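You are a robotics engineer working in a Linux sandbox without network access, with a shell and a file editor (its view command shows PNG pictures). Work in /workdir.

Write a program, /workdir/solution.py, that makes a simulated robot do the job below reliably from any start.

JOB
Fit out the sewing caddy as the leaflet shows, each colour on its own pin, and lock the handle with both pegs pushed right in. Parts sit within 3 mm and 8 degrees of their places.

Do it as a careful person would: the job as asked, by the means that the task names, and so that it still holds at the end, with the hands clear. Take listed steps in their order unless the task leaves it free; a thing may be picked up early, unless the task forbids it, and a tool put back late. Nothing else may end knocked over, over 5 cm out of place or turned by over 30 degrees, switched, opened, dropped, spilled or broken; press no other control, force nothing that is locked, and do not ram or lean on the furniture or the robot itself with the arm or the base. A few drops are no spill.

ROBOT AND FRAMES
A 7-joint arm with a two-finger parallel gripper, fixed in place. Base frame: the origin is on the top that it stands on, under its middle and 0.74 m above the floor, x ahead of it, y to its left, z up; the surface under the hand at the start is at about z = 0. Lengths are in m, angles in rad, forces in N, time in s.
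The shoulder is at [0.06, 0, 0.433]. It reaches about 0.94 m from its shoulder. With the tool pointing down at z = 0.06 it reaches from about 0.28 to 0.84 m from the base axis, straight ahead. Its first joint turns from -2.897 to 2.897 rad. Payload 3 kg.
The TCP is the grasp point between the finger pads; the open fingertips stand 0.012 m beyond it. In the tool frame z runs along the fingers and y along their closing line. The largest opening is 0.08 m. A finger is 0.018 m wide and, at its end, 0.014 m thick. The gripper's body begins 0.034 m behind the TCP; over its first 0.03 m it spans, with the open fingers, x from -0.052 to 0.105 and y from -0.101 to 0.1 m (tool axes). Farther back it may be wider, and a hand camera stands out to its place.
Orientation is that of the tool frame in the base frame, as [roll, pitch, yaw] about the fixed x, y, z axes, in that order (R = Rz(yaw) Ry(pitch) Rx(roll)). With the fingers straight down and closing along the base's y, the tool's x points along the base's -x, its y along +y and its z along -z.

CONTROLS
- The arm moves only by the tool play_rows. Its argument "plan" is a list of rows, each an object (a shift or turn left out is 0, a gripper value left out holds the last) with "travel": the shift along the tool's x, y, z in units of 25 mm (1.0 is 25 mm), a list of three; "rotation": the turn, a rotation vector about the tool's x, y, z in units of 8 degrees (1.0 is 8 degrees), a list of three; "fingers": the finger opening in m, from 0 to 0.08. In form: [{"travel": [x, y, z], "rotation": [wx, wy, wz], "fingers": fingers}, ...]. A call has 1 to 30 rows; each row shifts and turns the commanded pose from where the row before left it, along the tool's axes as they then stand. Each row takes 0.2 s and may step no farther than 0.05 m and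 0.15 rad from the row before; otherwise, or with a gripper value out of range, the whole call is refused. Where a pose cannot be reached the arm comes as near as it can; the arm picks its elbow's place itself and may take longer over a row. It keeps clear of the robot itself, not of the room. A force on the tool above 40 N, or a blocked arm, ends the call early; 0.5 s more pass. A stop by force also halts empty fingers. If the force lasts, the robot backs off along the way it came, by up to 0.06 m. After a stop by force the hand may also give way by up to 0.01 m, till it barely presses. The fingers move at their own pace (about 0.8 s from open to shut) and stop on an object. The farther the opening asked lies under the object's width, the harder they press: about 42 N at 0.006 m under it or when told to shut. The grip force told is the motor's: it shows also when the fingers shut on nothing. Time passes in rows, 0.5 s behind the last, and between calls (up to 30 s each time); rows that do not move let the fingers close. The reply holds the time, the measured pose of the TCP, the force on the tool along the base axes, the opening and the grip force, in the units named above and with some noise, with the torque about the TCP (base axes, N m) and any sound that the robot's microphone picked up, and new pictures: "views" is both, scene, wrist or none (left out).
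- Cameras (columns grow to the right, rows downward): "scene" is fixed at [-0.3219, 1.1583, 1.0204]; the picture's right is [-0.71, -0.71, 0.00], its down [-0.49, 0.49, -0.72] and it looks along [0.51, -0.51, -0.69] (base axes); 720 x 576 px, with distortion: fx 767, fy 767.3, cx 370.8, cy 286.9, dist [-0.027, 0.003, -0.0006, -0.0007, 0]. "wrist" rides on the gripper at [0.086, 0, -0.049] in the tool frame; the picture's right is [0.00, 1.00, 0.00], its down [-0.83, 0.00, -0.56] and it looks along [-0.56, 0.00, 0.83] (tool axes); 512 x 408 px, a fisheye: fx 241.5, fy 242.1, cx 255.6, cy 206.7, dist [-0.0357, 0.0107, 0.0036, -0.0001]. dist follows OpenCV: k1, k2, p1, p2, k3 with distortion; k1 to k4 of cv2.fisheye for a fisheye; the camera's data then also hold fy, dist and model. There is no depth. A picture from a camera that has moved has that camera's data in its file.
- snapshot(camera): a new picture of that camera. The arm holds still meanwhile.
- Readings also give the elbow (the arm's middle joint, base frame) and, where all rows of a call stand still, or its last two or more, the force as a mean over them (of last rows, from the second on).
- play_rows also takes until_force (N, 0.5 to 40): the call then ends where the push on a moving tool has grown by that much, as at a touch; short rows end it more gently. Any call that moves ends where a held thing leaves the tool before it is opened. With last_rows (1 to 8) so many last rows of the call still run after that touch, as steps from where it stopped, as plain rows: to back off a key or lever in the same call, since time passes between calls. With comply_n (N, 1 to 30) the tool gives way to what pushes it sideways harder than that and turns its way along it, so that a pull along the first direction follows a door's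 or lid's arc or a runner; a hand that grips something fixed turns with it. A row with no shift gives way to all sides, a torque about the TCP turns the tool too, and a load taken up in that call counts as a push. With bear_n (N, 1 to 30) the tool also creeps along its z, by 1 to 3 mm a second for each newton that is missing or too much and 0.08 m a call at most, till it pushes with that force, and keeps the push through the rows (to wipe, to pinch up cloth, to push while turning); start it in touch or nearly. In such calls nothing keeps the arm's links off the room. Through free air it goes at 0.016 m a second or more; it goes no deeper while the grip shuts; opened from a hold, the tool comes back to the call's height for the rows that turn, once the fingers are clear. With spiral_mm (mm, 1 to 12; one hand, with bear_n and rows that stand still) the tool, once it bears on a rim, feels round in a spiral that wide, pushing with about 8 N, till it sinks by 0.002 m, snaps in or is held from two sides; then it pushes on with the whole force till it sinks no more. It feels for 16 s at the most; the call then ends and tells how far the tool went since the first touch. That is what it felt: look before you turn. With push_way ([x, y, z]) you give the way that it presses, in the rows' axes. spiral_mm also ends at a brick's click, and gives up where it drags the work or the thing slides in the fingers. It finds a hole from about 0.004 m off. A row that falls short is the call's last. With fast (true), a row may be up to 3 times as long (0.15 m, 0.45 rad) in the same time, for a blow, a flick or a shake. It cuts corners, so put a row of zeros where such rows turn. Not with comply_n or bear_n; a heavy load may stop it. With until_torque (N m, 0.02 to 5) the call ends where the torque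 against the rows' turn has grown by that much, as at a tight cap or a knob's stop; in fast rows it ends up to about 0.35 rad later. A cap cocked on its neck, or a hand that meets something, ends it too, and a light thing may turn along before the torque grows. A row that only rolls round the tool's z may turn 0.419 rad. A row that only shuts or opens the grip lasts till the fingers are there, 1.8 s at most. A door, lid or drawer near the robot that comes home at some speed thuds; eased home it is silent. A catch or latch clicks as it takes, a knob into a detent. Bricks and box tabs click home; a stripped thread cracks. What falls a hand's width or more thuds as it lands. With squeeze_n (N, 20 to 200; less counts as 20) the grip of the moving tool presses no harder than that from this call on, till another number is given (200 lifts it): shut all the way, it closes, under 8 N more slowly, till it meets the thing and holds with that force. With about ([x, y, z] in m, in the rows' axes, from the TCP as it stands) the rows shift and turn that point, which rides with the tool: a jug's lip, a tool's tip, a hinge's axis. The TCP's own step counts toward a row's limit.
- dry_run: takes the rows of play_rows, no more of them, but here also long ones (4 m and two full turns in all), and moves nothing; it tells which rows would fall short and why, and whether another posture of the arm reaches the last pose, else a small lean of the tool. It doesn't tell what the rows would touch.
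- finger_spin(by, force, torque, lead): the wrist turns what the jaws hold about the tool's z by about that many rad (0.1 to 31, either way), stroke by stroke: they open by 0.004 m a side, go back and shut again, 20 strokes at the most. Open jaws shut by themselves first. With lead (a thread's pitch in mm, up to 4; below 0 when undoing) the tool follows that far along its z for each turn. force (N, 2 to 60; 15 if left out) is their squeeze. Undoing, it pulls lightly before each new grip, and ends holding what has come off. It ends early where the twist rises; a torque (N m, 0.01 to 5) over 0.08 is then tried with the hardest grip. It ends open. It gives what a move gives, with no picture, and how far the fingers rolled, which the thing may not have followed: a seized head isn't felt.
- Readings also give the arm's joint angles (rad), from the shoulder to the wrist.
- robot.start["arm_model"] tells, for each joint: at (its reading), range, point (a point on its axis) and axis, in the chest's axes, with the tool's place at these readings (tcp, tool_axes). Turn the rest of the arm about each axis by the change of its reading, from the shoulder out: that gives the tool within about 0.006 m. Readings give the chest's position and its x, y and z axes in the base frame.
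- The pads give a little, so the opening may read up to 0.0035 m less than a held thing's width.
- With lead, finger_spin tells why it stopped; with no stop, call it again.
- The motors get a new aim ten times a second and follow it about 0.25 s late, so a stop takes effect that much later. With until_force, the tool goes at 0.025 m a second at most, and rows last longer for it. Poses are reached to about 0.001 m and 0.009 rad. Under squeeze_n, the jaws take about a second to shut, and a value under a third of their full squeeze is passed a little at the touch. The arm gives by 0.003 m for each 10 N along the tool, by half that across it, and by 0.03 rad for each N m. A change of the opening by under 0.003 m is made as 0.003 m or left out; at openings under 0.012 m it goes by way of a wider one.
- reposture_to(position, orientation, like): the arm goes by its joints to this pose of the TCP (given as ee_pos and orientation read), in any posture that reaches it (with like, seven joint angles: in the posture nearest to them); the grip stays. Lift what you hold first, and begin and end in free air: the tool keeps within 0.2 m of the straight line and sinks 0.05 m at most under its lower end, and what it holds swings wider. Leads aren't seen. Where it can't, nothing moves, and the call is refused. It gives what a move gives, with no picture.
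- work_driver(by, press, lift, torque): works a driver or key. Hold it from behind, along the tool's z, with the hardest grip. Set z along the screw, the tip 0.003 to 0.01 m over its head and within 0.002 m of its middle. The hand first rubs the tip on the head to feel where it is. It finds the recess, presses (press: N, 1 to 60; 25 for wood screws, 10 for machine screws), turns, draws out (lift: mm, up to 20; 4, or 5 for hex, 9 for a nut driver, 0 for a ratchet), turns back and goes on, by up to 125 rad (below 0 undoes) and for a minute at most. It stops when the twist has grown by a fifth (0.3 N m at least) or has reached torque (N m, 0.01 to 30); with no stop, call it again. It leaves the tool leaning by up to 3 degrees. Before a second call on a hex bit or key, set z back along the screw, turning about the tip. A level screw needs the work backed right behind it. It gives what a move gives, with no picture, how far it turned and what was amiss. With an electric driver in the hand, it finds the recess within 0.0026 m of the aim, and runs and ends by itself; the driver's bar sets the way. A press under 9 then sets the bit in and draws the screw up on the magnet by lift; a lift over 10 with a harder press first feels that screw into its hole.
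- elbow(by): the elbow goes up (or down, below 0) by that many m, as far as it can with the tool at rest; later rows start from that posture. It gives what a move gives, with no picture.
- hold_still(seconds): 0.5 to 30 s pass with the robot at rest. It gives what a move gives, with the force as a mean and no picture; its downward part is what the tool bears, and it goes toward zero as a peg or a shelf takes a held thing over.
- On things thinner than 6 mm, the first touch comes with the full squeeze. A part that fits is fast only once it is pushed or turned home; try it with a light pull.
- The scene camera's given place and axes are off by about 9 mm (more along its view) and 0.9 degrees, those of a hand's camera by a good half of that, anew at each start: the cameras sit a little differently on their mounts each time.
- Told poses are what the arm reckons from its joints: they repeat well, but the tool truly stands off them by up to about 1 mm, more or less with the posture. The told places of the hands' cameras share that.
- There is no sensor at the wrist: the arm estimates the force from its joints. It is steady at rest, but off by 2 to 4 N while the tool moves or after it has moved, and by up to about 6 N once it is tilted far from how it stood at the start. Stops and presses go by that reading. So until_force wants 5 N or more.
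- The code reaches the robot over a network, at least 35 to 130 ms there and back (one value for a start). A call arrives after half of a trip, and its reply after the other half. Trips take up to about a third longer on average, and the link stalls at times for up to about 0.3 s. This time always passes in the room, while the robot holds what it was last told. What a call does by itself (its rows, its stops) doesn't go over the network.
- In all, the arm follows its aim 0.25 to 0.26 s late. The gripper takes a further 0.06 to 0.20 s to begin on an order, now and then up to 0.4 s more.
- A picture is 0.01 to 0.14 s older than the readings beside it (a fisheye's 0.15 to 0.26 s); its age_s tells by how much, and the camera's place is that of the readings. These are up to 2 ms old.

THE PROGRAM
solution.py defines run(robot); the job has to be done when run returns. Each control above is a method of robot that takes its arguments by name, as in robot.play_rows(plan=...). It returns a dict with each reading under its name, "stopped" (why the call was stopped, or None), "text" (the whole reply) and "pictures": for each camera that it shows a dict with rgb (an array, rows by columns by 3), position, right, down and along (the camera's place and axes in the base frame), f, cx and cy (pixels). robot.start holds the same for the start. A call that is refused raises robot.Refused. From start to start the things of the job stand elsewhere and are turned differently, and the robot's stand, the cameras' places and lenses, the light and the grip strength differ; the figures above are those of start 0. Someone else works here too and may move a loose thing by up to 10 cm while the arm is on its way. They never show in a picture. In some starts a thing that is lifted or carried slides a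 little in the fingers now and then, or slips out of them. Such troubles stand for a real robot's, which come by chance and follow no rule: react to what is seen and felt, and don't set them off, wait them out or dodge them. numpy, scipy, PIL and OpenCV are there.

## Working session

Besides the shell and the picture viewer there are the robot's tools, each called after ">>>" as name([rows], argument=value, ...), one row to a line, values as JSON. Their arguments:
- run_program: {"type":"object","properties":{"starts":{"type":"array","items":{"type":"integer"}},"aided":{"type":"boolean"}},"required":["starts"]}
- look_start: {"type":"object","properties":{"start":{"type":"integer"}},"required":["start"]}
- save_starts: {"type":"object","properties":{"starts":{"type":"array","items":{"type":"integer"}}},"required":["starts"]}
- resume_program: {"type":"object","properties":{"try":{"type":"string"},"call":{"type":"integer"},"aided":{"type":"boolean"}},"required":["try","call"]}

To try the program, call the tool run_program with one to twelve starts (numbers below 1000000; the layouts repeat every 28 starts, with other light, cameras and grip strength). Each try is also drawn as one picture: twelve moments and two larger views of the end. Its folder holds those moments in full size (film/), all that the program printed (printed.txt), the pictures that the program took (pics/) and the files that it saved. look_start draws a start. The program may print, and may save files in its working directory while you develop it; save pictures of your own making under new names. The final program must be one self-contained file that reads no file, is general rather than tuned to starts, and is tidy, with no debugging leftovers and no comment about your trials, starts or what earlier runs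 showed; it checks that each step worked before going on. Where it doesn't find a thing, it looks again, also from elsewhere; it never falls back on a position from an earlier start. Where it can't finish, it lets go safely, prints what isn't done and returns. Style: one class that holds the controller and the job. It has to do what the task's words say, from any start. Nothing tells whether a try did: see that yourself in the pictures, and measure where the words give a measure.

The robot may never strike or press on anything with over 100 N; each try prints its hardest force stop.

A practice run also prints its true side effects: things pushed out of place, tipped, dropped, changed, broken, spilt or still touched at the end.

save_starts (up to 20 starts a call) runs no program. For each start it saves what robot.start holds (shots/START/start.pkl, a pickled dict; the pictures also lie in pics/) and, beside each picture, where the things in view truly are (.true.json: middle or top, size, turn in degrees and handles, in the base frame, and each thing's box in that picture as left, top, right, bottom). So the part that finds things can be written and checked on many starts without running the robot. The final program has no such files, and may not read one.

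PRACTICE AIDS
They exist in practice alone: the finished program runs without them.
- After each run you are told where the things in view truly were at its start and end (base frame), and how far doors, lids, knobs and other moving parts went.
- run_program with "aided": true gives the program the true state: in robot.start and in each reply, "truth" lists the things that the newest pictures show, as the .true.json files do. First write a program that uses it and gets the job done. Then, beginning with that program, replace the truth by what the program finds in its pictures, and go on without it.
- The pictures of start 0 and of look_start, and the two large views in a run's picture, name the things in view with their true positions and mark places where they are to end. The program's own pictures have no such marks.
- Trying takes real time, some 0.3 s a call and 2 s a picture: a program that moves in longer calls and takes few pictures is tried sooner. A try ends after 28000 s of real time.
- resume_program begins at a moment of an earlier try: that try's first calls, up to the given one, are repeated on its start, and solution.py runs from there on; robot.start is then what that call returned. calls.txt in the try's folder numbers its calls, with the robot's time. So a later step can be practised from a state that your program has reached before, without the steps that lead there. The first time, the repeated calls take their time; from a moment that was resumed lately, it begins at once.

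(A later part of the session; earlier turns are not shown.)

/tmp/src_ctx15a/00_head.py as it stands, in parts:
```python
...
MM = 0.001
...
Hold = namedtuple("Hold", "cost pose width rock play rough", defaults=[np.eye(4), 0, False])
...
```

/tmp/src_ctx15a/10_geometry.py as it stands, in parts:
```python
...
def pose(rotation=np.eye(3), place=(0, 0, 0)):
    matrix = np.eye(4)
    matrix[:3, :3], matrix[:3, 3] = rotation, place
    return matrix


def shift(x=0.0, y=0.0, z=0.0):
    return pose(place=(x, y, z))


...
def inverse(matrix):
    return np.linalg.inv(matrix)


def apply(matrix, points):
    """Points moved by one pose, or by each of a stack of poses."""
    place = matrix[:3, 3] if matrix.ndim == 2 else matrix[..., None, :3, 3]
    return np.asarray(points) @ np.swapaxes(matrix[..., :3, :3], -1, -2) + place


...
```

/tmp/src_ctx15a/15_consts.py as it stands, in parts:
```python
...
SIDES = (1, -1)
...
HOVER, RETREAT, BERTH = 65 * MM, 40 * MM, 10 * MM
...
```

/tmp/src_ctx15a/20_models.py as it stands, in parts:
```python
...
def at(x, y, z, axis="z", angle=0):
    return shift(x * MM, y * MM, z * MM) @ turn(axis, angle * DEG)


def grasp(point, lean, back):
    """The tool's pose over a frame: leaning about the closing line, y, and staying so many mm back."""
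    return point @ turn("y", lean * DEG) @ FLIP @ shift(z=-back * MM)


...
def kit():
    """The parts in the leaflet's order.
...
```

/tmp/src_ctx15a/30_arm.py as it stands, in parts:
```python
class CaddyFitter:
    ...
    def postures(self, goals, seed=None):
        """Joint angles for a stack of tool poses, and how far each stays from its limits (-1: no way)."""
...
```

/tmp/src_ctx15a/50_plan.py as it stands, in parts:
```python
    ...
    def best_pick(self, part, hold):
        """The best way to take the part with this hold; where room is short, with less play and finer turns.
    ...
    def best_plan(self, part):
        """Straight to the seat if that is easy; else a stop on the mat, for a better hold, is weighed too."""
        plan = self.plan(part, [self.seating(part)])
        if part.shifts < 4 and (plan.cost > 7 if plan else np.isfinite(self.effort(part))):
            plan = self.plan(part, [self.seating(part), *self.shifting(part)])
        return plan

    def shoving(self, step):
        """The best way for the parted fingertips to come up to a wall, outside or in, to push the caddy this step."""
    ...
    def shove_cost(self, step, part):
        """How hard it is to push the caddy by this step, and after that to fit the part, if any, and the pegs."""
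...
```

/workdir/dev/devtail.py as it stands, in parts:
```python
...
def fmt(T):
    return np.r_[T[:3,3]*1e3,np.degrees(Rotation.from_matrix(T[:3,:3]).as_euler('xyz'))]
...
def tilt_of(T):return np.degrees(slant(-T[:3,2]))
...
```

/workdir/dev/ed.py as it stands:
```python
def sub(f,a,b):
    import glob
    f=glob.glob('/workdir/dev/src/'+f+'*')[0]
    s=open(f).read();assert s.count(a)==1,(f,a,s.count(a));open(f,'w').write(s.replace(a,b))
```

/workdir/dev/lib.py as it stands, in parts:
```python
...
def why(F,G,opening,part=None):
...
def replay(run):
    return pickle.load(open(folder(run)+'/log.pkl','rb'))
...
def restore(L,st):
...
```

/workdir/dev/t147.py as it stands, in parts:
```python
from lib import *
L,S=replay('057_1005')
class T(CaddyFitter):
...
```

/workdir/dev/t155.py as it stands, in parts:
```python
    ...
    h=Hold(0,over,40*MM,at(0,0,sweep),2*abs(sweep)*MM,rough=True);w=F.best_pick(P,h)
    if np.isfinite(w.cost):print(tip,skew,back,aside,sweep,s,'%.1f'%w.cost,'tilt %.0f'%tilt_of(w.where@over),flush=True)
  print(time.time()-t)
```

View /workdir/runs/060_start1011/film.png

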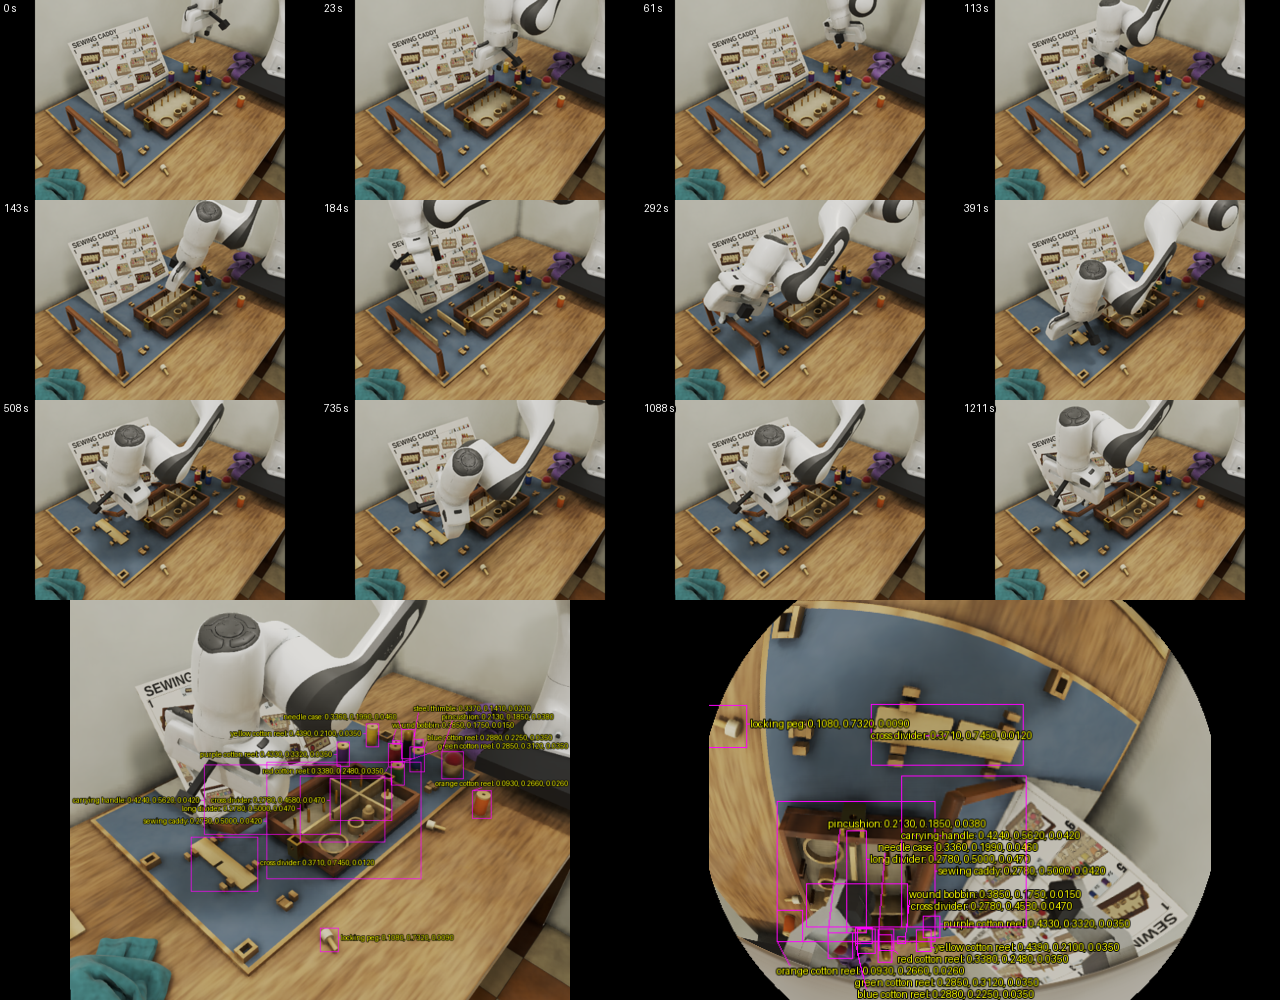

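```bash
cd /workdir/dev; cat > t157.py <<'E'
from lib import *
L,S=replay('060_1011')
F,V,items=restore(L,S[45]);P=items[0];print(P.name,fmt(P.pose),fmt(inverse(F.mat.pose)@P.pose),apply(P.pose,P.shape.middle),P.shifts)
print('handle',fmt(inverse(F.mat.pose)@F.parts[13].pose))
for h in P.rescues:
    if h.width>.03:
        w=F.best_pick(P,h)
        if np.isfinite(w.cost):print('ok',fmt(h.pose),w.cost)
n=0
for h in P.rescues:
    if h.width>.03:
      for a in P.alike:
        G=P.pose@a@h.pose
        if tilt_of(G)<50:
            j,m=F.postures(np.array([G,shift(z=.04)@G,G@shift(z=-HOVER)]))
            if m[0]>0:print(fmt(h.pose).round(),'tilt %.0f'%tilt_of(G),m,why(F,G,.0395,P));n+=1
print(n)
E
OMP_NUM_THREADS=1 timeout 560 python t157.py | cut -c1-200 | head -70
```

```text
cross divider [370.87 762.91  11.5  -89.71   0.08 179.9 ] [-262.9   -46.78   11.55  -89.73    0.04  -90.12] [0.37 0.74 0.01] 0
handle [-61.82  62.1   15.19  64.5   -0.26  -0.1 ]
[  20.   -2.   18. -102.    0.    0.] tilt 12 [0.23 0.38 0.51] m0.23 q4 0.73 palm/caddy -1@[  20 -101  -66]; palm/handle -5@[-20 -69 -66]; tips/mat -2@[ 9 23 12]; tips/table -11@[  9 -34  12]
[  20.   -1.   18. -108.    0.    0.] tilt 18 [0.29 0.43 0.56] m0.29 q4 0.91 palm/mat 7@[ 20 -94 -34]; palm/caddy -3@[   0 -101  -55]; palm/handle -5@[ -20 -101  -87]; tips/mat -2@[-9 20 12]; tips/tab
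[  20.    1.   18. -114.    0.    0.] tilt 24 [0.31 0.44 0.57] m0.31 q4 1.00 palm/mat -1@[ 20 -84 -34]; palm/table -2@[ 20 -94 -34]; palm/caddy -3@[ 20 -90 -76]; palm/handle -4@[-20 -37 -76]; tips/mat
[  20.   -6.   19. -102.    0.    0.] tilt 12 [0.25 0.4  0.53] m0.25 q4 0.77 palm/caddy -2@[   0 -101  -55]; palm/handle -5@[-20 -90 -66]; tips/mat -2@[ -9 -20   8]; tips/table -7@[  9 -34  12]
[  20.   -4.   19. -108.    0.    0.] tilt 18 [0.31 0.44 0.57] m0.31 q4 0.94 palm/caddy -4@[  20 -101  -55]; palm/handle -5@[-20 -48 -66]; tips/mat -2@[  9 -20   3]; tips/table -12@[  9 -34  12]
[  20.   -3.   19. -114.    0.    0.] tilt 24 [0.33 0.46 0.58] m0.33 q4 1.03 palm/mat -1@[ 20 -94 -34]; palm/table 1@[ 20 -94 -34]; palm/caddy -4@[ 20 -90 -76]; palm/handle -5@[-20 -27 -66]; tips/mat 
[  20.   -8.   20. -102.    0.    0.] tilt 12 [0.26 0.41 0.53] m0.26 q4 0.79 palm/caddy -2@[   0 -101  -55]; palm/handle -5@[-20 -48 -55]; tips/mat -2@[  9 -27   8]; tips/table -5@[  9 -34  12]
[  20.   -6.   20. -108.    0.    0.] tilt 18 [0.32 0.45 0.58] m0.32 q4 0.95 palm/caddy -4@[  20 -101  -55]; palm/handle -4@[-20 -48 -66]; tips/mat -2@[  9 -27   3]; tips/table -10@[  9 -34  12]
[  20.   -4.   20. -114.    0.    0.] tilt 24 [0.34 0.46 0.59] m0.34 q4 1.04 palm/mat 0@[ 20 -94 -34]; palm/table 3@[ 20 -94 -34]; palm/caddy -3@[ 20 -90 -76]; palm/handle -5@[ -20 -101  -98]; tips/ma
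[ -20.   -1.   18. -108.    0.    0.] tilt 18 [0.15 0.34 0.5 ] m0.15 q4 0.62 palm/mat 7@[ 20 -94 -34]; palm/caddy 2@[  20 -101  -76]; palm/handle -5@[  20 -101  -87]; tips/mat -2@[-9 20 12]; tips/tabl
[ -20.    1.   18. -114.    0.    0.] tilt 24 [0.22 0.37 0.52] m0.22 q4 0.80 palm/mat -1@[ 20 -84 -34]; palm/table -2@[ 20 -94 -34]; palm/caddy 2@[  20 -101  -98]; palm/handle -4@[ 20 -37 -76]; tips/m
[ -20.   -4.   19. -108.    0.    0.] tilt 18 [0.19 0.36 0.51] m0.19 q4 0.69 palm/caddy 2@[  20 -101  -76]; palm/handle -5@[ 20 -48 -66]; tips/mat -2@[  9 -20   3]; tips/table -12@[  9 -34  12]
[ -20.   -3.   19. -114.    0.    0.] tilt 24 [0.25 0.39 0.54] m0.25 q4 0.84 palm/mat -1@[ 20 -94 -34]; palm/table 2@[ 20 -94 -34]; palm/caddy 2@[  20 -101  -87]; palm/handle -5@[ 20 -27 -66]; tips/ma
[ -20.   -6.   20. -108.    0.    0.] tilt 18 [0.21 0.37 0.52] m0.21 q4 0.72 palm/caddy 2@[  20 -101  -66]; palm/handle -4@[ 20 -48 -66]; tips/mat -2@[  9 -27   3]; tips/table -10@[  9 -34  12]
[ -20.   -4.   20. -114.    0.    0.] tilt 24 [0.26 0.4  0.54] m0.26 q4 0.86 palm/mat 0@[ 20 -94 -34]; palm/table 3@[ 20 -94 -34]; palm/caddy 2@[  20 -101  -87]; palm/handle -5@[  20 -101  -98]; tips/
[ 20.   1.  18. 108.   0.   0.] tilt 18 [0.15 0.34 0.5 ] m0.15 q4 0.63 palm/mat 7@[-20  94 -34]; palm/caddy 2@[-20 101 -76]; palm/handle -5@[-20 101 -87]; tips/mat -2@[  9 -20  12]; tips/table -15@[-9
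[ 20.  -1.  18. 114.   0.   0.] tilt 24 [0.22 0.37 0.52] m0.22 q4 0.80 palm/mat -1@[-20  84 -34]; palm/table -2@[-20  94 -34]; palm/leaflet 4@[108  13 -48]; palm/caddy 2@[-20 101 -98]; palm/handle -4@
[ 20.   4.  19. 108.   0.   0.] tilt 18 [0.19 0.36 0.51] m0.19 q4 0.69 palm/caddy 2@[-20 101 -76]; palm/handle -5@[-20  48 -66]; tips/mat -2@[-9 20  3]; tips/table -12@[-9 34 12]
[ 20.   3.  19. 114.   0.   0.] tilt 24 [0.25 0.39 0.54] m0.25 q4 0.84 palm/mat -1@[-20  94 -34]; palm/table 2@[-20  94 -34]; palm/leaflet 4@[108  13 -48]; palm/caddy 2@[-20 101 -87]; palm/handle -5@[
[ 20.   6.  20. 108.   0.   0.] tilt 18 [0.21 0.37 0.52] m0.21 q4 0.72 palm/caddy 2@[-20 101 -66]; palm/handle -4@[-20  48 -66]; tips/mat -2@[-9 27  3]; tips/table -10@[-9 34 12]
[ 20.   4.  20. 114.   0.   0.] tilt 24 [0.26 0.4  0.54] m0.26 q4 0.86 palm/mat 0@[-20  94 -34]; palm/table 3@[-20  94 -34]; palm/leaflet 5@[108  13 -48]; palm/caddy 2@[-20 101 -87]; palm/handle -5@[-
[-20.   2.  18. 102.   0.   0.] tilt 12 [0.23 0.38 0.51] m0.23 q4 0.74 palm/caddy -1@[-20 101 -66]; palm/handle -5@[ 20  69 -66]; tips/mat -2@[ -9 -23  12]; tips/table -11@[-9 34 12]
[-20.   1.  18. 108.   0.   0.] tilt 18 [0.29 0.43 0.56] m0.29 q4 0.91 palm/mat 7@[-20  94 -34]; palm/caddy -3@[  0 101 -55]; palm/handle -5@[ 20 101 -87]; tips/mat -2@[  9 -20  12]; tips/table -16@[-
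[-20.  -1.  18. 114.   0.   0.] tilt 24 [0.31 0.44 0.57] m0.31 q4 1.00 palm/mat -1@[-20  84 -34]; palm/table -2@[-20  94 -34]; palm/caddy -3@[-20  90 -76]; palm/handle -4@[ 20  37 -76]; tips/mat -2@[ 
[-20.   6.  19. 102.   0.   0.] tilt 12 [0.25 0.4  0.53] m0.25 q4 0.78 palm/caddy -2@[  0 101 -55]; palm/handle -5@[ 20  90 -66]; tips/mat -2@[ 9 20  8]; tips/table -7@[-9 34 12]
[-20.   4.  19. 108.   0.   0.] tilt 18 [0.31 0.44 0.57] m0.31 q4 0.94 palm/caddy -4@[-20 101 -55]; palm/handle -5@[ 20  48 -66]; tips/mat -2@[-9 20  3]; tips/table -12@[-9 34 12]
[-20.   3.  19. 114.   0.   0.] tilt 24 [0.33 0.46 0.59] m0.33 q4 1.03 palm/mat -1@[-20  94 -34]; palm/table 1@[-20  94 -34]; palm/caddy -4@[-20  90 -76]; palm/handle -5@[ 20  27 -66]; tips/mat -2@[10
[-20.   8.  20. 102.   0.   0.] tilt 12 [0.27 0.41 0.53] m0.27 q4 0.79 palm/caddy -2@[  0 101 -55]; palm/handle -5@[ 20  48 -55]; tips/mat -2@[-9 27  8]; tips/table -5@[-9 34 12]
[-20.   6.  20. 108.   0.   0.] tilt 18 [0.32 0.45 0.58] m0.32 q4 0.95 palm/caddy -4@[-20 101 -55]; palm/handle -4@[ 20  48 -66]; tips/mat -2@[-9 27  3]; tips/table -10@[-9 34 12]
[-20.   4.  20. 114.   0.   0.] tilt 24 [0.34 0.47 0.59] m0.34 q4 1.04 palm/mat 0@[-20  94 -34]; palm/table 3@[-20  94 -34]; palm/caddy -3@[-20  90 -76]; palm/handle -5@[ 20 101 -98]; tips/mat -2@[ 9 
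[  40.   -2.   18. -102.    0.    0.] tilt 12 [0.29 0.42 0.54] m0.29 q4 0.85 palm/caddy -1@[  20 -101  -66]; palm/handle 8@[-52 -17 -62]; tips/mat -2@[ 9 23 12]; tips/table -11@[  9 -34  12]; tips/res
[  40.   -1.   18. -108.    0.    0.] tilt 18 [0.33 0.46 0.58] m0.33 q4 0.99 palm/mat 7@[ 20 -94 -34]; palm/caddy -3@[ -20 -101  -55]; palm/handle 0@[-41 -17 -71]; tips/mat -2@[-9 20 12]; tips/table -
[  40.    1.   18. -114.    0.    0.] tilt 24 [0.34 0.47 0.59] m0.34 q4 1.07 palm/mat -1@[ 20 -84 -34]; palm/table -2@[ 20 -94 -34]; palm/caddy -3@[-20 -90 -76]; palm/handle -4@[-41 -17 -71]; tips/mat
[  40.   -6.   19. -102.    0.    0.] tilt 12 [0.31 0.44 0.56] m0.31 q4 0.88 palm/caddy -2@[ -20 -101  -55]; palm/handle 7@[-41 -17 -62]; tips/mat -2@[ -9 -20   8]; tips/table -7@[  9 -34  12]; tips/r
[  40.   -4.   19. -108.    0.    0.] tilt 18 [0.35 0.47 0.6 ] m0.35 q4 1.01 palm/caddy -4@[  20 -101  -55]; palm/handle 1@[-52 -17 -62]; tips/mat -2@[  9 -20   3]; tips/table -12@[  9 -34  12]; tips/
[  40.   -3.   19. -114.    0.    0.] tilt 24 [0.36 0.48 0.61] m0.36 q4 1.10 palm/mat -1@[ 20 -94 -34]; palm/table 1@[ 20 -94 -34]; palm/caddy -4@[ 20 -90 -76]; palm/handle -4@[-41 -17 -62]; tips/mat 
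[  40.   -8.   20. -102.    0.    0.] tilt 12 [0.32 0.45 0.56] m0.32 q4 0.89 palm/caddy -2@[ -20 -101  -55]; palm/handle 7@[-41 -17 -62]; tips/mat -2@[  9 -27   8]; tips/table -5@[  9 -34  12]; tips/r
[  40.   -6.   20. -108.    0.    0.] tilt 18 [0.36 0.48 0.6 ] m0.36 q4 1.03 palm/caddy -4@[  20 -101  -55]; palm/handle 1@[-41 -17 -62]; tips/mat -2@[  9 -27   3]; tips/table -10@[  9 -34  12]; tips/
[  40.   -4.   20. -114.    0.    0.] tilt 24 [0.37 0.49 0.61] m0.37 q4 1.11 palm/mat 0@[ 20 -94 -34]; palm/table 3@[ 20 -94 -34]; palm/caddy -3@[ 20 -90 -76]; palm/handle -5@[-41 -17 -62]; tips/mat -
[ -40.    1.   18. -114.    0.    0.] tilt 24 [0.12 0.32 0.49] m0.12 q4 0.62 palm/mat -1@[ 20 -84 -34]; palm/table -2@[ 20 -94 -34]; palm/handle -5@[-20 -27 -45]; tips/mat -2@[-10 -46 -16]; tips/table
[ -40.   -3.   19. -114.    0.    0.] tilt 24 [0.17 0.34 0.51] m0.17 q4 0.70 palm/mat -1@[ 20 -94 -34]; palm/table 2@[ 20 -94 -34]; palm/handle -4@[  0 -27 -45]; tips/mat -2@[-10 -40  -9]; tips/table 
[ -40.   -4.   20. -114.    0.    0.] tilt 24 [0.19 0.35 0.52] m0.19 q4 0.73 palm/mat 0@[ 20 -94 -34]; palm/table 3@[ 20 -94 -34]; palm/handle -3@[-20 -31 -34]; tips/mat -2@[ -9 -27  -1]; tips/table -
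[ 40.  -1.  18. 114.   0.   0.] tilt 24 [0.13 0.32 0.49] m0.13 q4 0.62 palm/mat -1@[-20  84 -34]; palm/table -2@[-20  94 -34]; palm/leaflet -2@[108  13 -69]; palm/handle -5@[ 20  27 -45]; tips/mat -2@
[ 40.   3.  19. 114.   0.   0.] tilt 24 [0.17 0.34 0.51] m0.17 q4 0.70 palm/mat -1@[-20  94 -34]; palm/table 2@[-20  94 -34]; palm/leaflet -2@[108  13 -59]; palm/handle -4@[-41  17 -62]; tips/mat -2@[
[ 40.   4.  20. 114.   0.   0.] tilt 24 [0.19 0.35 0.52] m0.19 q4 0.73 palm/mat 0@[-20  94 -34]; palm/table 3@[-20  94 -34]; palm/leaflet -3@[108  13 -59]; palm/handle -3@[-41  17 -62]; tips/mat -2@[ 
[-40.   2.  18. 102.   0.   0.] tilt 12 [0.29 0.42 0.54] m0.29 q4 0.85 palm/caddy -1@[-20 101 -66]; tips/mat -2@[ -9 -23  12]; tips/table -11@[-9 34 12]; tips/rests -3@[-10  31  -6]
[-40.   1.  18. 108.   0.   0.] tilt 18 [0.33 0.46 0.58] m0.33 q4 0.99 palm/mat 7@[-20  94 -34]; palm/caddy -3@[ 20 101 -55]; palm/handle 6@[ 40  10 -72]; tips/mat -2@[  9 -20  12]; tips/table -16@[-9
[-40.  -1.  18. 114.   0.   0.] tilt 24 [0.34 0.47 0.59] m0.34 q4 1.07 palm/mat -1@[-20  84 -34]; palm/table -2@[-20  94 -34]; palm/caddy -3@[ 20  90 -76]; palm/handle -0@[ 40  10 -72]; tips/mat -2@[ 
[-40.   6.  19. 102.   0.   0.] tilt 12 [0.31 0.44 0.56] m0.31 q4 0.88 palm/caddy -2@[ 20 101 -55]; tips/mat -2@[ 9 20  8]; tips/table -7@[-9 34 12]; tips/rests -3@[-9 34 -1]
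[-40.   4.  19. 108.   0.   0.] tilt 18 [0.35 0.47 0.6 ] m0.35 q4 1.01 palm/caddy -4@[-20 101 -55]; palm/handle 8@[ 40  10 -72]; tips/mat -2@[-9 20  3]; tips/table -12@[-9 34 12]; tips/rests -3@[-10  
[-40.   3.  19. 114.   0.   0.] tilt 24 [0.36 0.48 0.61] m0.36 q4 1.10 palm/mat -1@[-20  94 -34]; palm/table 1@[-20  94 -34]; palm/caddy -4@[-20  90 -76]; palm/handle 1@[ 40  10 -72]; tips/mat -2@[10 
[-40.   8.  20. 102.   0.   0.] tilt 12 [0.32 0.45 0.56] m0.32 q4 0.90 palm/caddy -2@[ 20 101 -55]; tips/mat -2@[-9 27  8]; tips/table -5@[-9 34 12]; tips/rests -3@[ -9 -27  12]
[-40.   6.  20. 108.   0.   0.] tilt 18 [0.36 0.48 0.6 ] m0.36 q4 1.03 palm/caddy -4@[-20 101 -55]; tips/mat -2@[-9 27  3]; tips/table -10@[-9 34 12]; tips/rests -3@[-9 23 -1]
[-40.   4.  20. 114.   0.   0.] tilt 24 [0.37 0.49 0.61] m0.37 q4 1.11 palm/mat 0@[-20  94 -34]; palm/table 3@[-20  94 -34]; palm/caddy -3@[-20  90 -76]; palm/handle 3@[ 40  10 -72]; tips/mat -2@[ 9 2
[  60.   -2.   18. -102.    0.    0.] tilt 12 [0.33 0.46 0.57] m0.33 q4 0.94 palm/caddy -2@[  20 -101  -66]; tips/mat -2@[ 9 23 12]; tips/table -11@[  9 -34  12]; tips/rests -4@[ -5 -34  -6]
[  60.   -1.   18. -108.    0.    0.] tilt 18 [0.37 0.49 0.61] m0.37 q4 1.05 palm/mat 7@[ 20 -94 -34]; palm/caddy -3@[ -20 -101  -55]; palm/handle 4@[-52 -17 -62]; tips/mat -2@[-9 20 12]; tips/table -
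[  60.    1.   18. -114.    0.    0.] tilt 24 [0.37 0.49 0.61] m0.37 q4 1.13 palm/mat -1@[ 20 -84 -34]; palm/table -2@[ 20 -94 -34]; palm/caddy -3@[-20 -90 -76]; palm/handle 2@[-52 -17 -62]; tips/mat 
[  60.   -6.   19. -102.    0.    0.] tilt 12 [0.35 0.47 0.58] m0.35 q4 0.96 palm/caddy -2@[ -20 -101  -55]; tips/mat -2@[ -9 -20   8]; tips/table -7@[  9 -34  12]; tips/rests -4@[-9 34 12]
[  60.   -4.   19. -108.    0.    0.] tilt 18 [0.38 0.5  0.62] m0.38 q4 1.08 palm/caddy -4@[  20 -101  -55]; palm/handle 4@[-52 -17 -52]; tips/mat -2@[  9 -20   3]; tips/table -12@[  9 -34  12]; tips/
[  60.   -3.   19. -114.    0.    0.] tilt 24 [0.39 0.5  0.62] m0.39 q4 1.15 palm/mat -1@[ 20 -94 -34]; palm/table 1@[ 20 -94 -34]; palm/caddy -4@[ 20 -90 -76]; palm/handle 2@[-52 -17 -62]; tips/mat -
[  60.   -8.   20. -102.    0.    0.] tilt 12 [0.36 0.48 0.59] m0.36 q4 0.97 palm/caddy -2@[ -20 -101  -55]; tips/mat -2@[  9 -27   8]; tips/table -5@[  9 -34  12]; tips/rests -3@[-5 27 12]
[  60.   -6.   20. -108.    0.    0.] tilt 18 [0.39 0.51 0.63] m0.39 q4 1.09 palm/caddy -4@[  20 -101  -55]; palm/handle 4@[-52 -17 -52]; tips/mat -2@[  9 -27   3]; tips/table -10@[  9 -34  12]; tips/
[  60.   -4.   20. -114.    0.    0.] tilt 24 [0.4  0.51 0.63] m0.40 q4 1.16 palm/mat 0@[ 20 -94 -34]; palm/table 3@[ 20 -94 -34]; palm/caddy -3@[ 20 -90 -76]; palm/handle 3@[-52 -17 -62]; tips/mat -2
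[-60.   2.  18. 102.   0.   0.] tilt 12 [0.33 0.46 0.57] m0.33 q4 0.94 palm/caddy -2@[-20 101 -66]; tips/mat -2@[ -9 -23  12]; tips/table -11@[-9 34 12]; tips/rests -4@[ 5 34 -6]
[-60.   1.  18. 108.   0.   0.] tilt 18 [0.37 0.49 0.61] m0.37 q4 1.05 palm/mat 7@[-20  94 -34]; palm/caddy -3@[ 20 101 -55]; palm/handle 6@[ 60  10 -72]; tips/mat -2@[  9 -20  12]; tips/table -16@[-9
[-60.  -1.  18. 114.   0.   0.] tilt 24 [0.37 0.49 0.61] m0.37 q4 1.13 palm/mat -1@[-20  84 -34]; palm/table -2@[-20  94 -34]; palm/caddy -3@[ 20  90 -76]; palm/handle -0@[ 60  10 -72]; tips/mat -2@[ 
[-60.   6.  19. 102.   0.   0.] tilt 12 [0.35 0.47 0.58] m0.35 q4 0.96 palm/caddy -2@[ 20 101 -55]; tips/mat -2@[ 9 20  8]; tips/table -7@[-9 34 12]; tips/rests -4@[  9 -34  12]
[-60.   4.  19. 108.   0.   0.] tilt 18 [0.38 0.5  0.62] m0.38 q4 1.08 palm/caddy -4@[-20 101 -55]; palm/handle 6@[ 76  13 -59]; tips/mat -2@[-9 20  3]; tips/table -12@[-9 34 12]; tips/rests -4@[  9 -
```

```bash
cd /workdir/dev; nproc; grep -n "make_way long" /workdir/runs/057_start1005/trace.txt | head -3; cat > t158.py <<'E'
from lib import *
for run,k in (('060_1011',45),):
  L,S=replay(run)
  F,V,items=restore(L,S[k]);P=items[0];print(P.name,fmt(inverse(F.mat.pose)@P.pose))
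  for bare in (0,1):
    if bare:F.parts[13].pose=None
    for x,s,back,skew,lean in product((0,10,-10,20,-20,30,-30,40,-40,72,-72),SIDES,(10,12),(0,6,-6),(0,12,-12,24,-24,36,-36)):
        h=Hold(0,grasp(at(x,0,18,'x',90*s+skew),lean,back-.3*abs(skew)+abs(lean)/9),36*MM)
        if tilt_of(P.pose@h.pose)>60:continue
        w=F.best_pick(P,h)
        if np.isfinite(w.cost):print(bare,x,s,back,skew,lean,'%.1f'%w.cost,flush=True)
E
OMP_NUM_THREADS=1 timeout 560 python t158.py | cut -c1-200 | head -70
```

```text
2
42:  make_way long divider #81 t188 s16
84:  make_way long divider #162 t468 s35
100:  make_way long divider #175 t525 s39
cross divider [-262.9   -46.78   11.55  -89.73    0.04  -90.12]
0 30 1 12 0 24 11.1
1 30 1 12 0 24 11.1
```

```bash
cd /workdir/dev; sed -n 20,100p /workdir/runs/057_start1005/trace.txt | cut -c1-170 | grep -v "track\|plan long divider cpu . None"; python - <<'E'
import cv2
im=cv2.imread('/workdir/runs/057_start1005/film.png');cv2.imwrite('/workdir/pics/a.png',im[600:])
E
```

```text
  -> cpu 7
== long divider #35 t64 s3
  plan long divider cpu 1 cost 4.7 hold [ 95.   0.  35. 180.   0.   0.] pick cost 2.7 tilt 7 errand 0.0
  take long divider #35 t64 s4
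      #43 play_rows stopped in row 12: the held thing left the tool; the commanded pose is  F [-0.5, 0.1, -2.2]
    LOSE long divider slipped out of the fingers #43 t109 s6
  recover #43 t109
== long divider #45 t113 s7
  search long divider #45 t113 s8
    found s9 cpu 3
      long divider 0.44 err[-0.5  5.9 -3.7] tilt 3/43 dyaw 1.2
  plan long divider cpu 1 cost 2.8 hold [ 95.   0.  35. 180.   0.   0.] pick cost 0.5 tilt 3 errand 0.0
  take long divider #58 t139 s10
    LOSE long divider did not come between the fingers #65 t159 s12
  recover #65 t159
== long divider #67 t163 s13
  search long divider #67 t163 s14
    found s15 cpu 29
      long divider 0.54 err[-0.6 -0.   0.3] tilt 44/46 dyaw 0.3
  make_way long divider #81 t188 s16
    shove_cost [45.  0.  0.] inf cpu 0
    shove_cost [ 0. 45.  0.] 15.8 cpu 24
    shove_cost [-45.   0.   0.] inf cpu 0
    shove_cost [ -0. -45.   0.] inf cpu 7
  shove [ 0. 45.  0.] #81 t188 [ -23.4 -160.7    9.3   -0.1   -0.    95.9] s17
    caddy err[ 0.3 -0.2  0.7] tilt 2/2 dyaw 0.0 s18
   -> [ -62.7 -170.4    5.5   -0.    -2.1   96. ]
  -> False cpu 123
== long divider #101 t267 s19
  search long divider #101 t267 s20
    found s21 cpu 29
      long divider 0.65 err[-0.  -0.6  1.1] tilt 115/115 dyaw -0.1
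  plan long divider cpu 2 cost 23.9 hold [60.  6. 16. 72.  0.  0.] pick cost 4.0 tilt 7 errand 7.0
  take long divider #114 t296 s22
      #122 play_rows stopped in row 6: the held thing left the tool; the commanded pose is   F [-0.3, -0.7, -2.9]
    LOSE long divider slipped out of the fingers #122 t343 s24
  recover #122 t343
== long divider #124 t348 s25
  search long divider #124 t348 s26
    found s27 cpu 26
      long divider 0.60 err[-0.1 -0.3  0.4] tilt 91/90 dyaw -0.1
  plan long divider cpu 3 cost 21.0 hold [-60. -12.  18. -90.   0.   0.] pick cost 2.9 tilt 1 errand 7.0
  take long divider #138 t379 s28
    width 34.7 force 26.2
  set_down long divider #146 t430 s30
      #147 play_rows stopped in row 3: the held thing left the tool; the commanded pose is   F [0.8, -0.2, -1.3]
    LOSE long divider slipped out of the fingers #147 t434 s31
  recover #147 t434
== long divider #149 t439 s32
  search long divider #149 t439 s33
    found s34 cpu 28
      long divider 0.60 err[-0.6 -0.4  0.2] tilt 88/90 dyaw -0.4
  make_way long divider #162 t468 s35
    shove_cost [25.7  0.   0. ] inf cpu 5
    shove_cost [0.  4.4 0. ] inf cpu 0
    shove_cost [-14.6   0.    0. ] inf cpu 5
    shove_cost [ -0.  -84.6   0. ] inf cpu 5
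    FAIL there is no way to grasp the long divider
  recover #162 t468
== long divider #162 t468 s36
  search long divider #162 t468 s37
    found s38 cpu 1
      long divider 0.63 err[-0.6 -0.3  0.4] tilt 88/90 dyaw -0.5
  make_way long divider #175 t525 s39
```

View /workdir/pics/a.png

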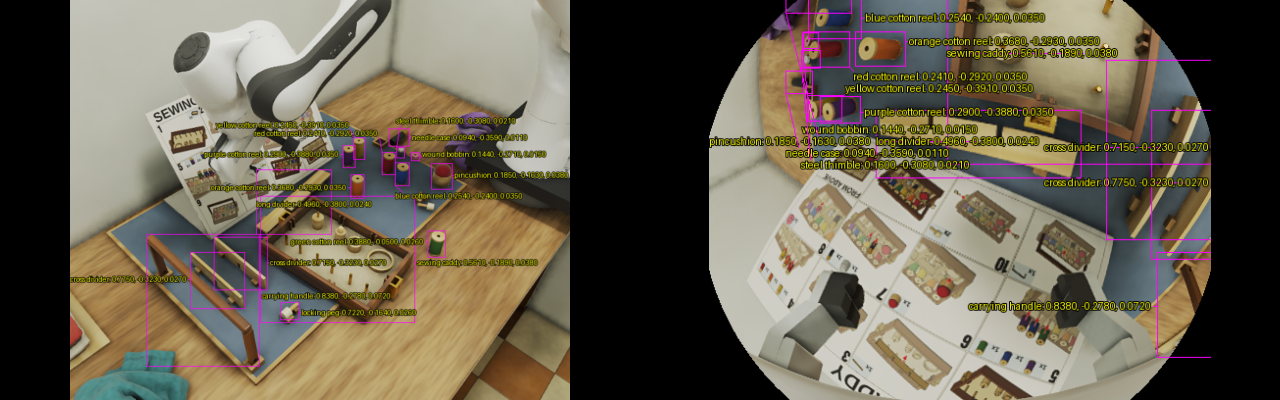

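```bash
cd /workdir/dev; python ed2.py <<'E'
sub('20_','''        holds.append(Hold(x / 80 + back / 4 + abs(skew) / 10, over, 36 * MM))
''','''        holds.append(Hold(x / 80 + back / 4 + abs(skew) / 10, over, 36 * MM))
    for x, s, t, lean in product((10, 20, 30, *outer), SIDES, SIDES, (18, -18, 28, -28)):
        holds.append(Hold(6 + x / 80, grasp(at(x * t, 0, 18, "x", 90 * s), lean, 11 + abs(lean) / 7), 36 * MM))
''')
sub('20_','''    It is pinched across its width. Or, where''','''    It is pinched across its width, far off by a leaning hand. Or, where''')
E
grep -n -A4 "It is pinched across" src/20_models.py
cat > t159.py <<'E'
from lib import *
for run,k in (('060_1011',45),('057_1005',35)):
  L,S=replay(run)
  F,V,items=restore(L,S[k]);P=items[0];P.rescues=kit()[[p is P for p in F.parts].index(True)].rescues;print(P.name,len(P.rescues),fmt(inverse(F.mat.pose)@P.pose))
  p0=P.pose
  for d in ((0,0),(0,-2),(0,2),(8,0),(-8,0),(16,0),(-16,0))[:7 if k==45 else 1]:
    P.pose=shift(d[0]*MM,d[1]*MM)@p0;t=time.time()
    p=F.best_plan(P);print(d,p and (round(p.cost,1),fmt(p.hold.pose),p.pick.cost,p.errand.cost),round(time.time()-t),flush=True)
E
OMP_NUM_THREADS=1 timeout 560 python t159.py | cut -c1-200 | head -70
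```

```text
132:    It is pinched across its width, far off by a leaning hand. Or, where a finger can get under its top edge, it is rocked up by the
133-    closing jaws till it lies flat between them; but not near an end, where it would swivel away.
134-    """
135-    holds = []
136-    for x, s, t, back, rock, lean in product(inner, SIDES, SIDES, (0, 4), (20, 32, 42), (0, 20, -20)):
cross divider 560 [-262.9   -46.78   11.55  -89.73    0.04  -90.12]
(0, 0) None 6
(0, -2) None 6
(0, 2) (np.float64(24.8), array([-76.19,  12.91,  18.  ,  90.  ,  -0.  ,  18.  ]), np.float64(5.937131960993648), 7) 20
(8, 0) None 5
(-8, 0) (np.float64(26.2), array([-27.04,  13.24,  18.  ,  90.  ,   0.  ,  28.  ]), np.float64(7.535835606221414), 7) 17
(16, 0) None 5
(-16, 0) (np.float64(25.8), array([-17.04,  13.24,  18.  ,  90.  ,   0.  ,  28.  ]), np.float64(7.210287926993736), 7) 16
long divider 560 [   1.92   29.42   23.28  -88.41    0.05 -172.4 ]
(0, 0) None 5
```

```bash
cd /workdir/dev; cat > t160.py <<'E'
from lib import *
for run,k in (('060_1011',45),):
  L,S=replay(run)
  F,V,items=restore(L,S[k]);P=items[0];P.rescues=kit()[[p is P for p in F.parts].index(True)].rescues
  for step in ((45,0,0),(30,0,0),(20,0,0),(12,0,0),(0,-20,0),(0,20,0)):
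    t=time.time();step=np.array(step)*MM
    print(step,F.shoving(step).cost,F.shove_cost(step,P),round(time.time()-t),flush=True)
E
OMP_NUM_THREADS=1 timeout 560 python t160.py | cut -c1-200 | head -70
```

```text
[0.04 0.   0.  ] 1.749642970124482 inf 1
[0.03 0.   0.  ] 1.749642970424297 inf 1
[0.02 0.   0.  ] 1.7496429708740056 21.674197963600474 22
[0.01 0.   0.  ] 1.749642971773435 23.06230500738097 24
[ 0.   -0.02  0.  ] 4.586779889590876 33.49016484100719 24
[0.   0.02 0.  ] 0.09917658469820233 inf 6
```

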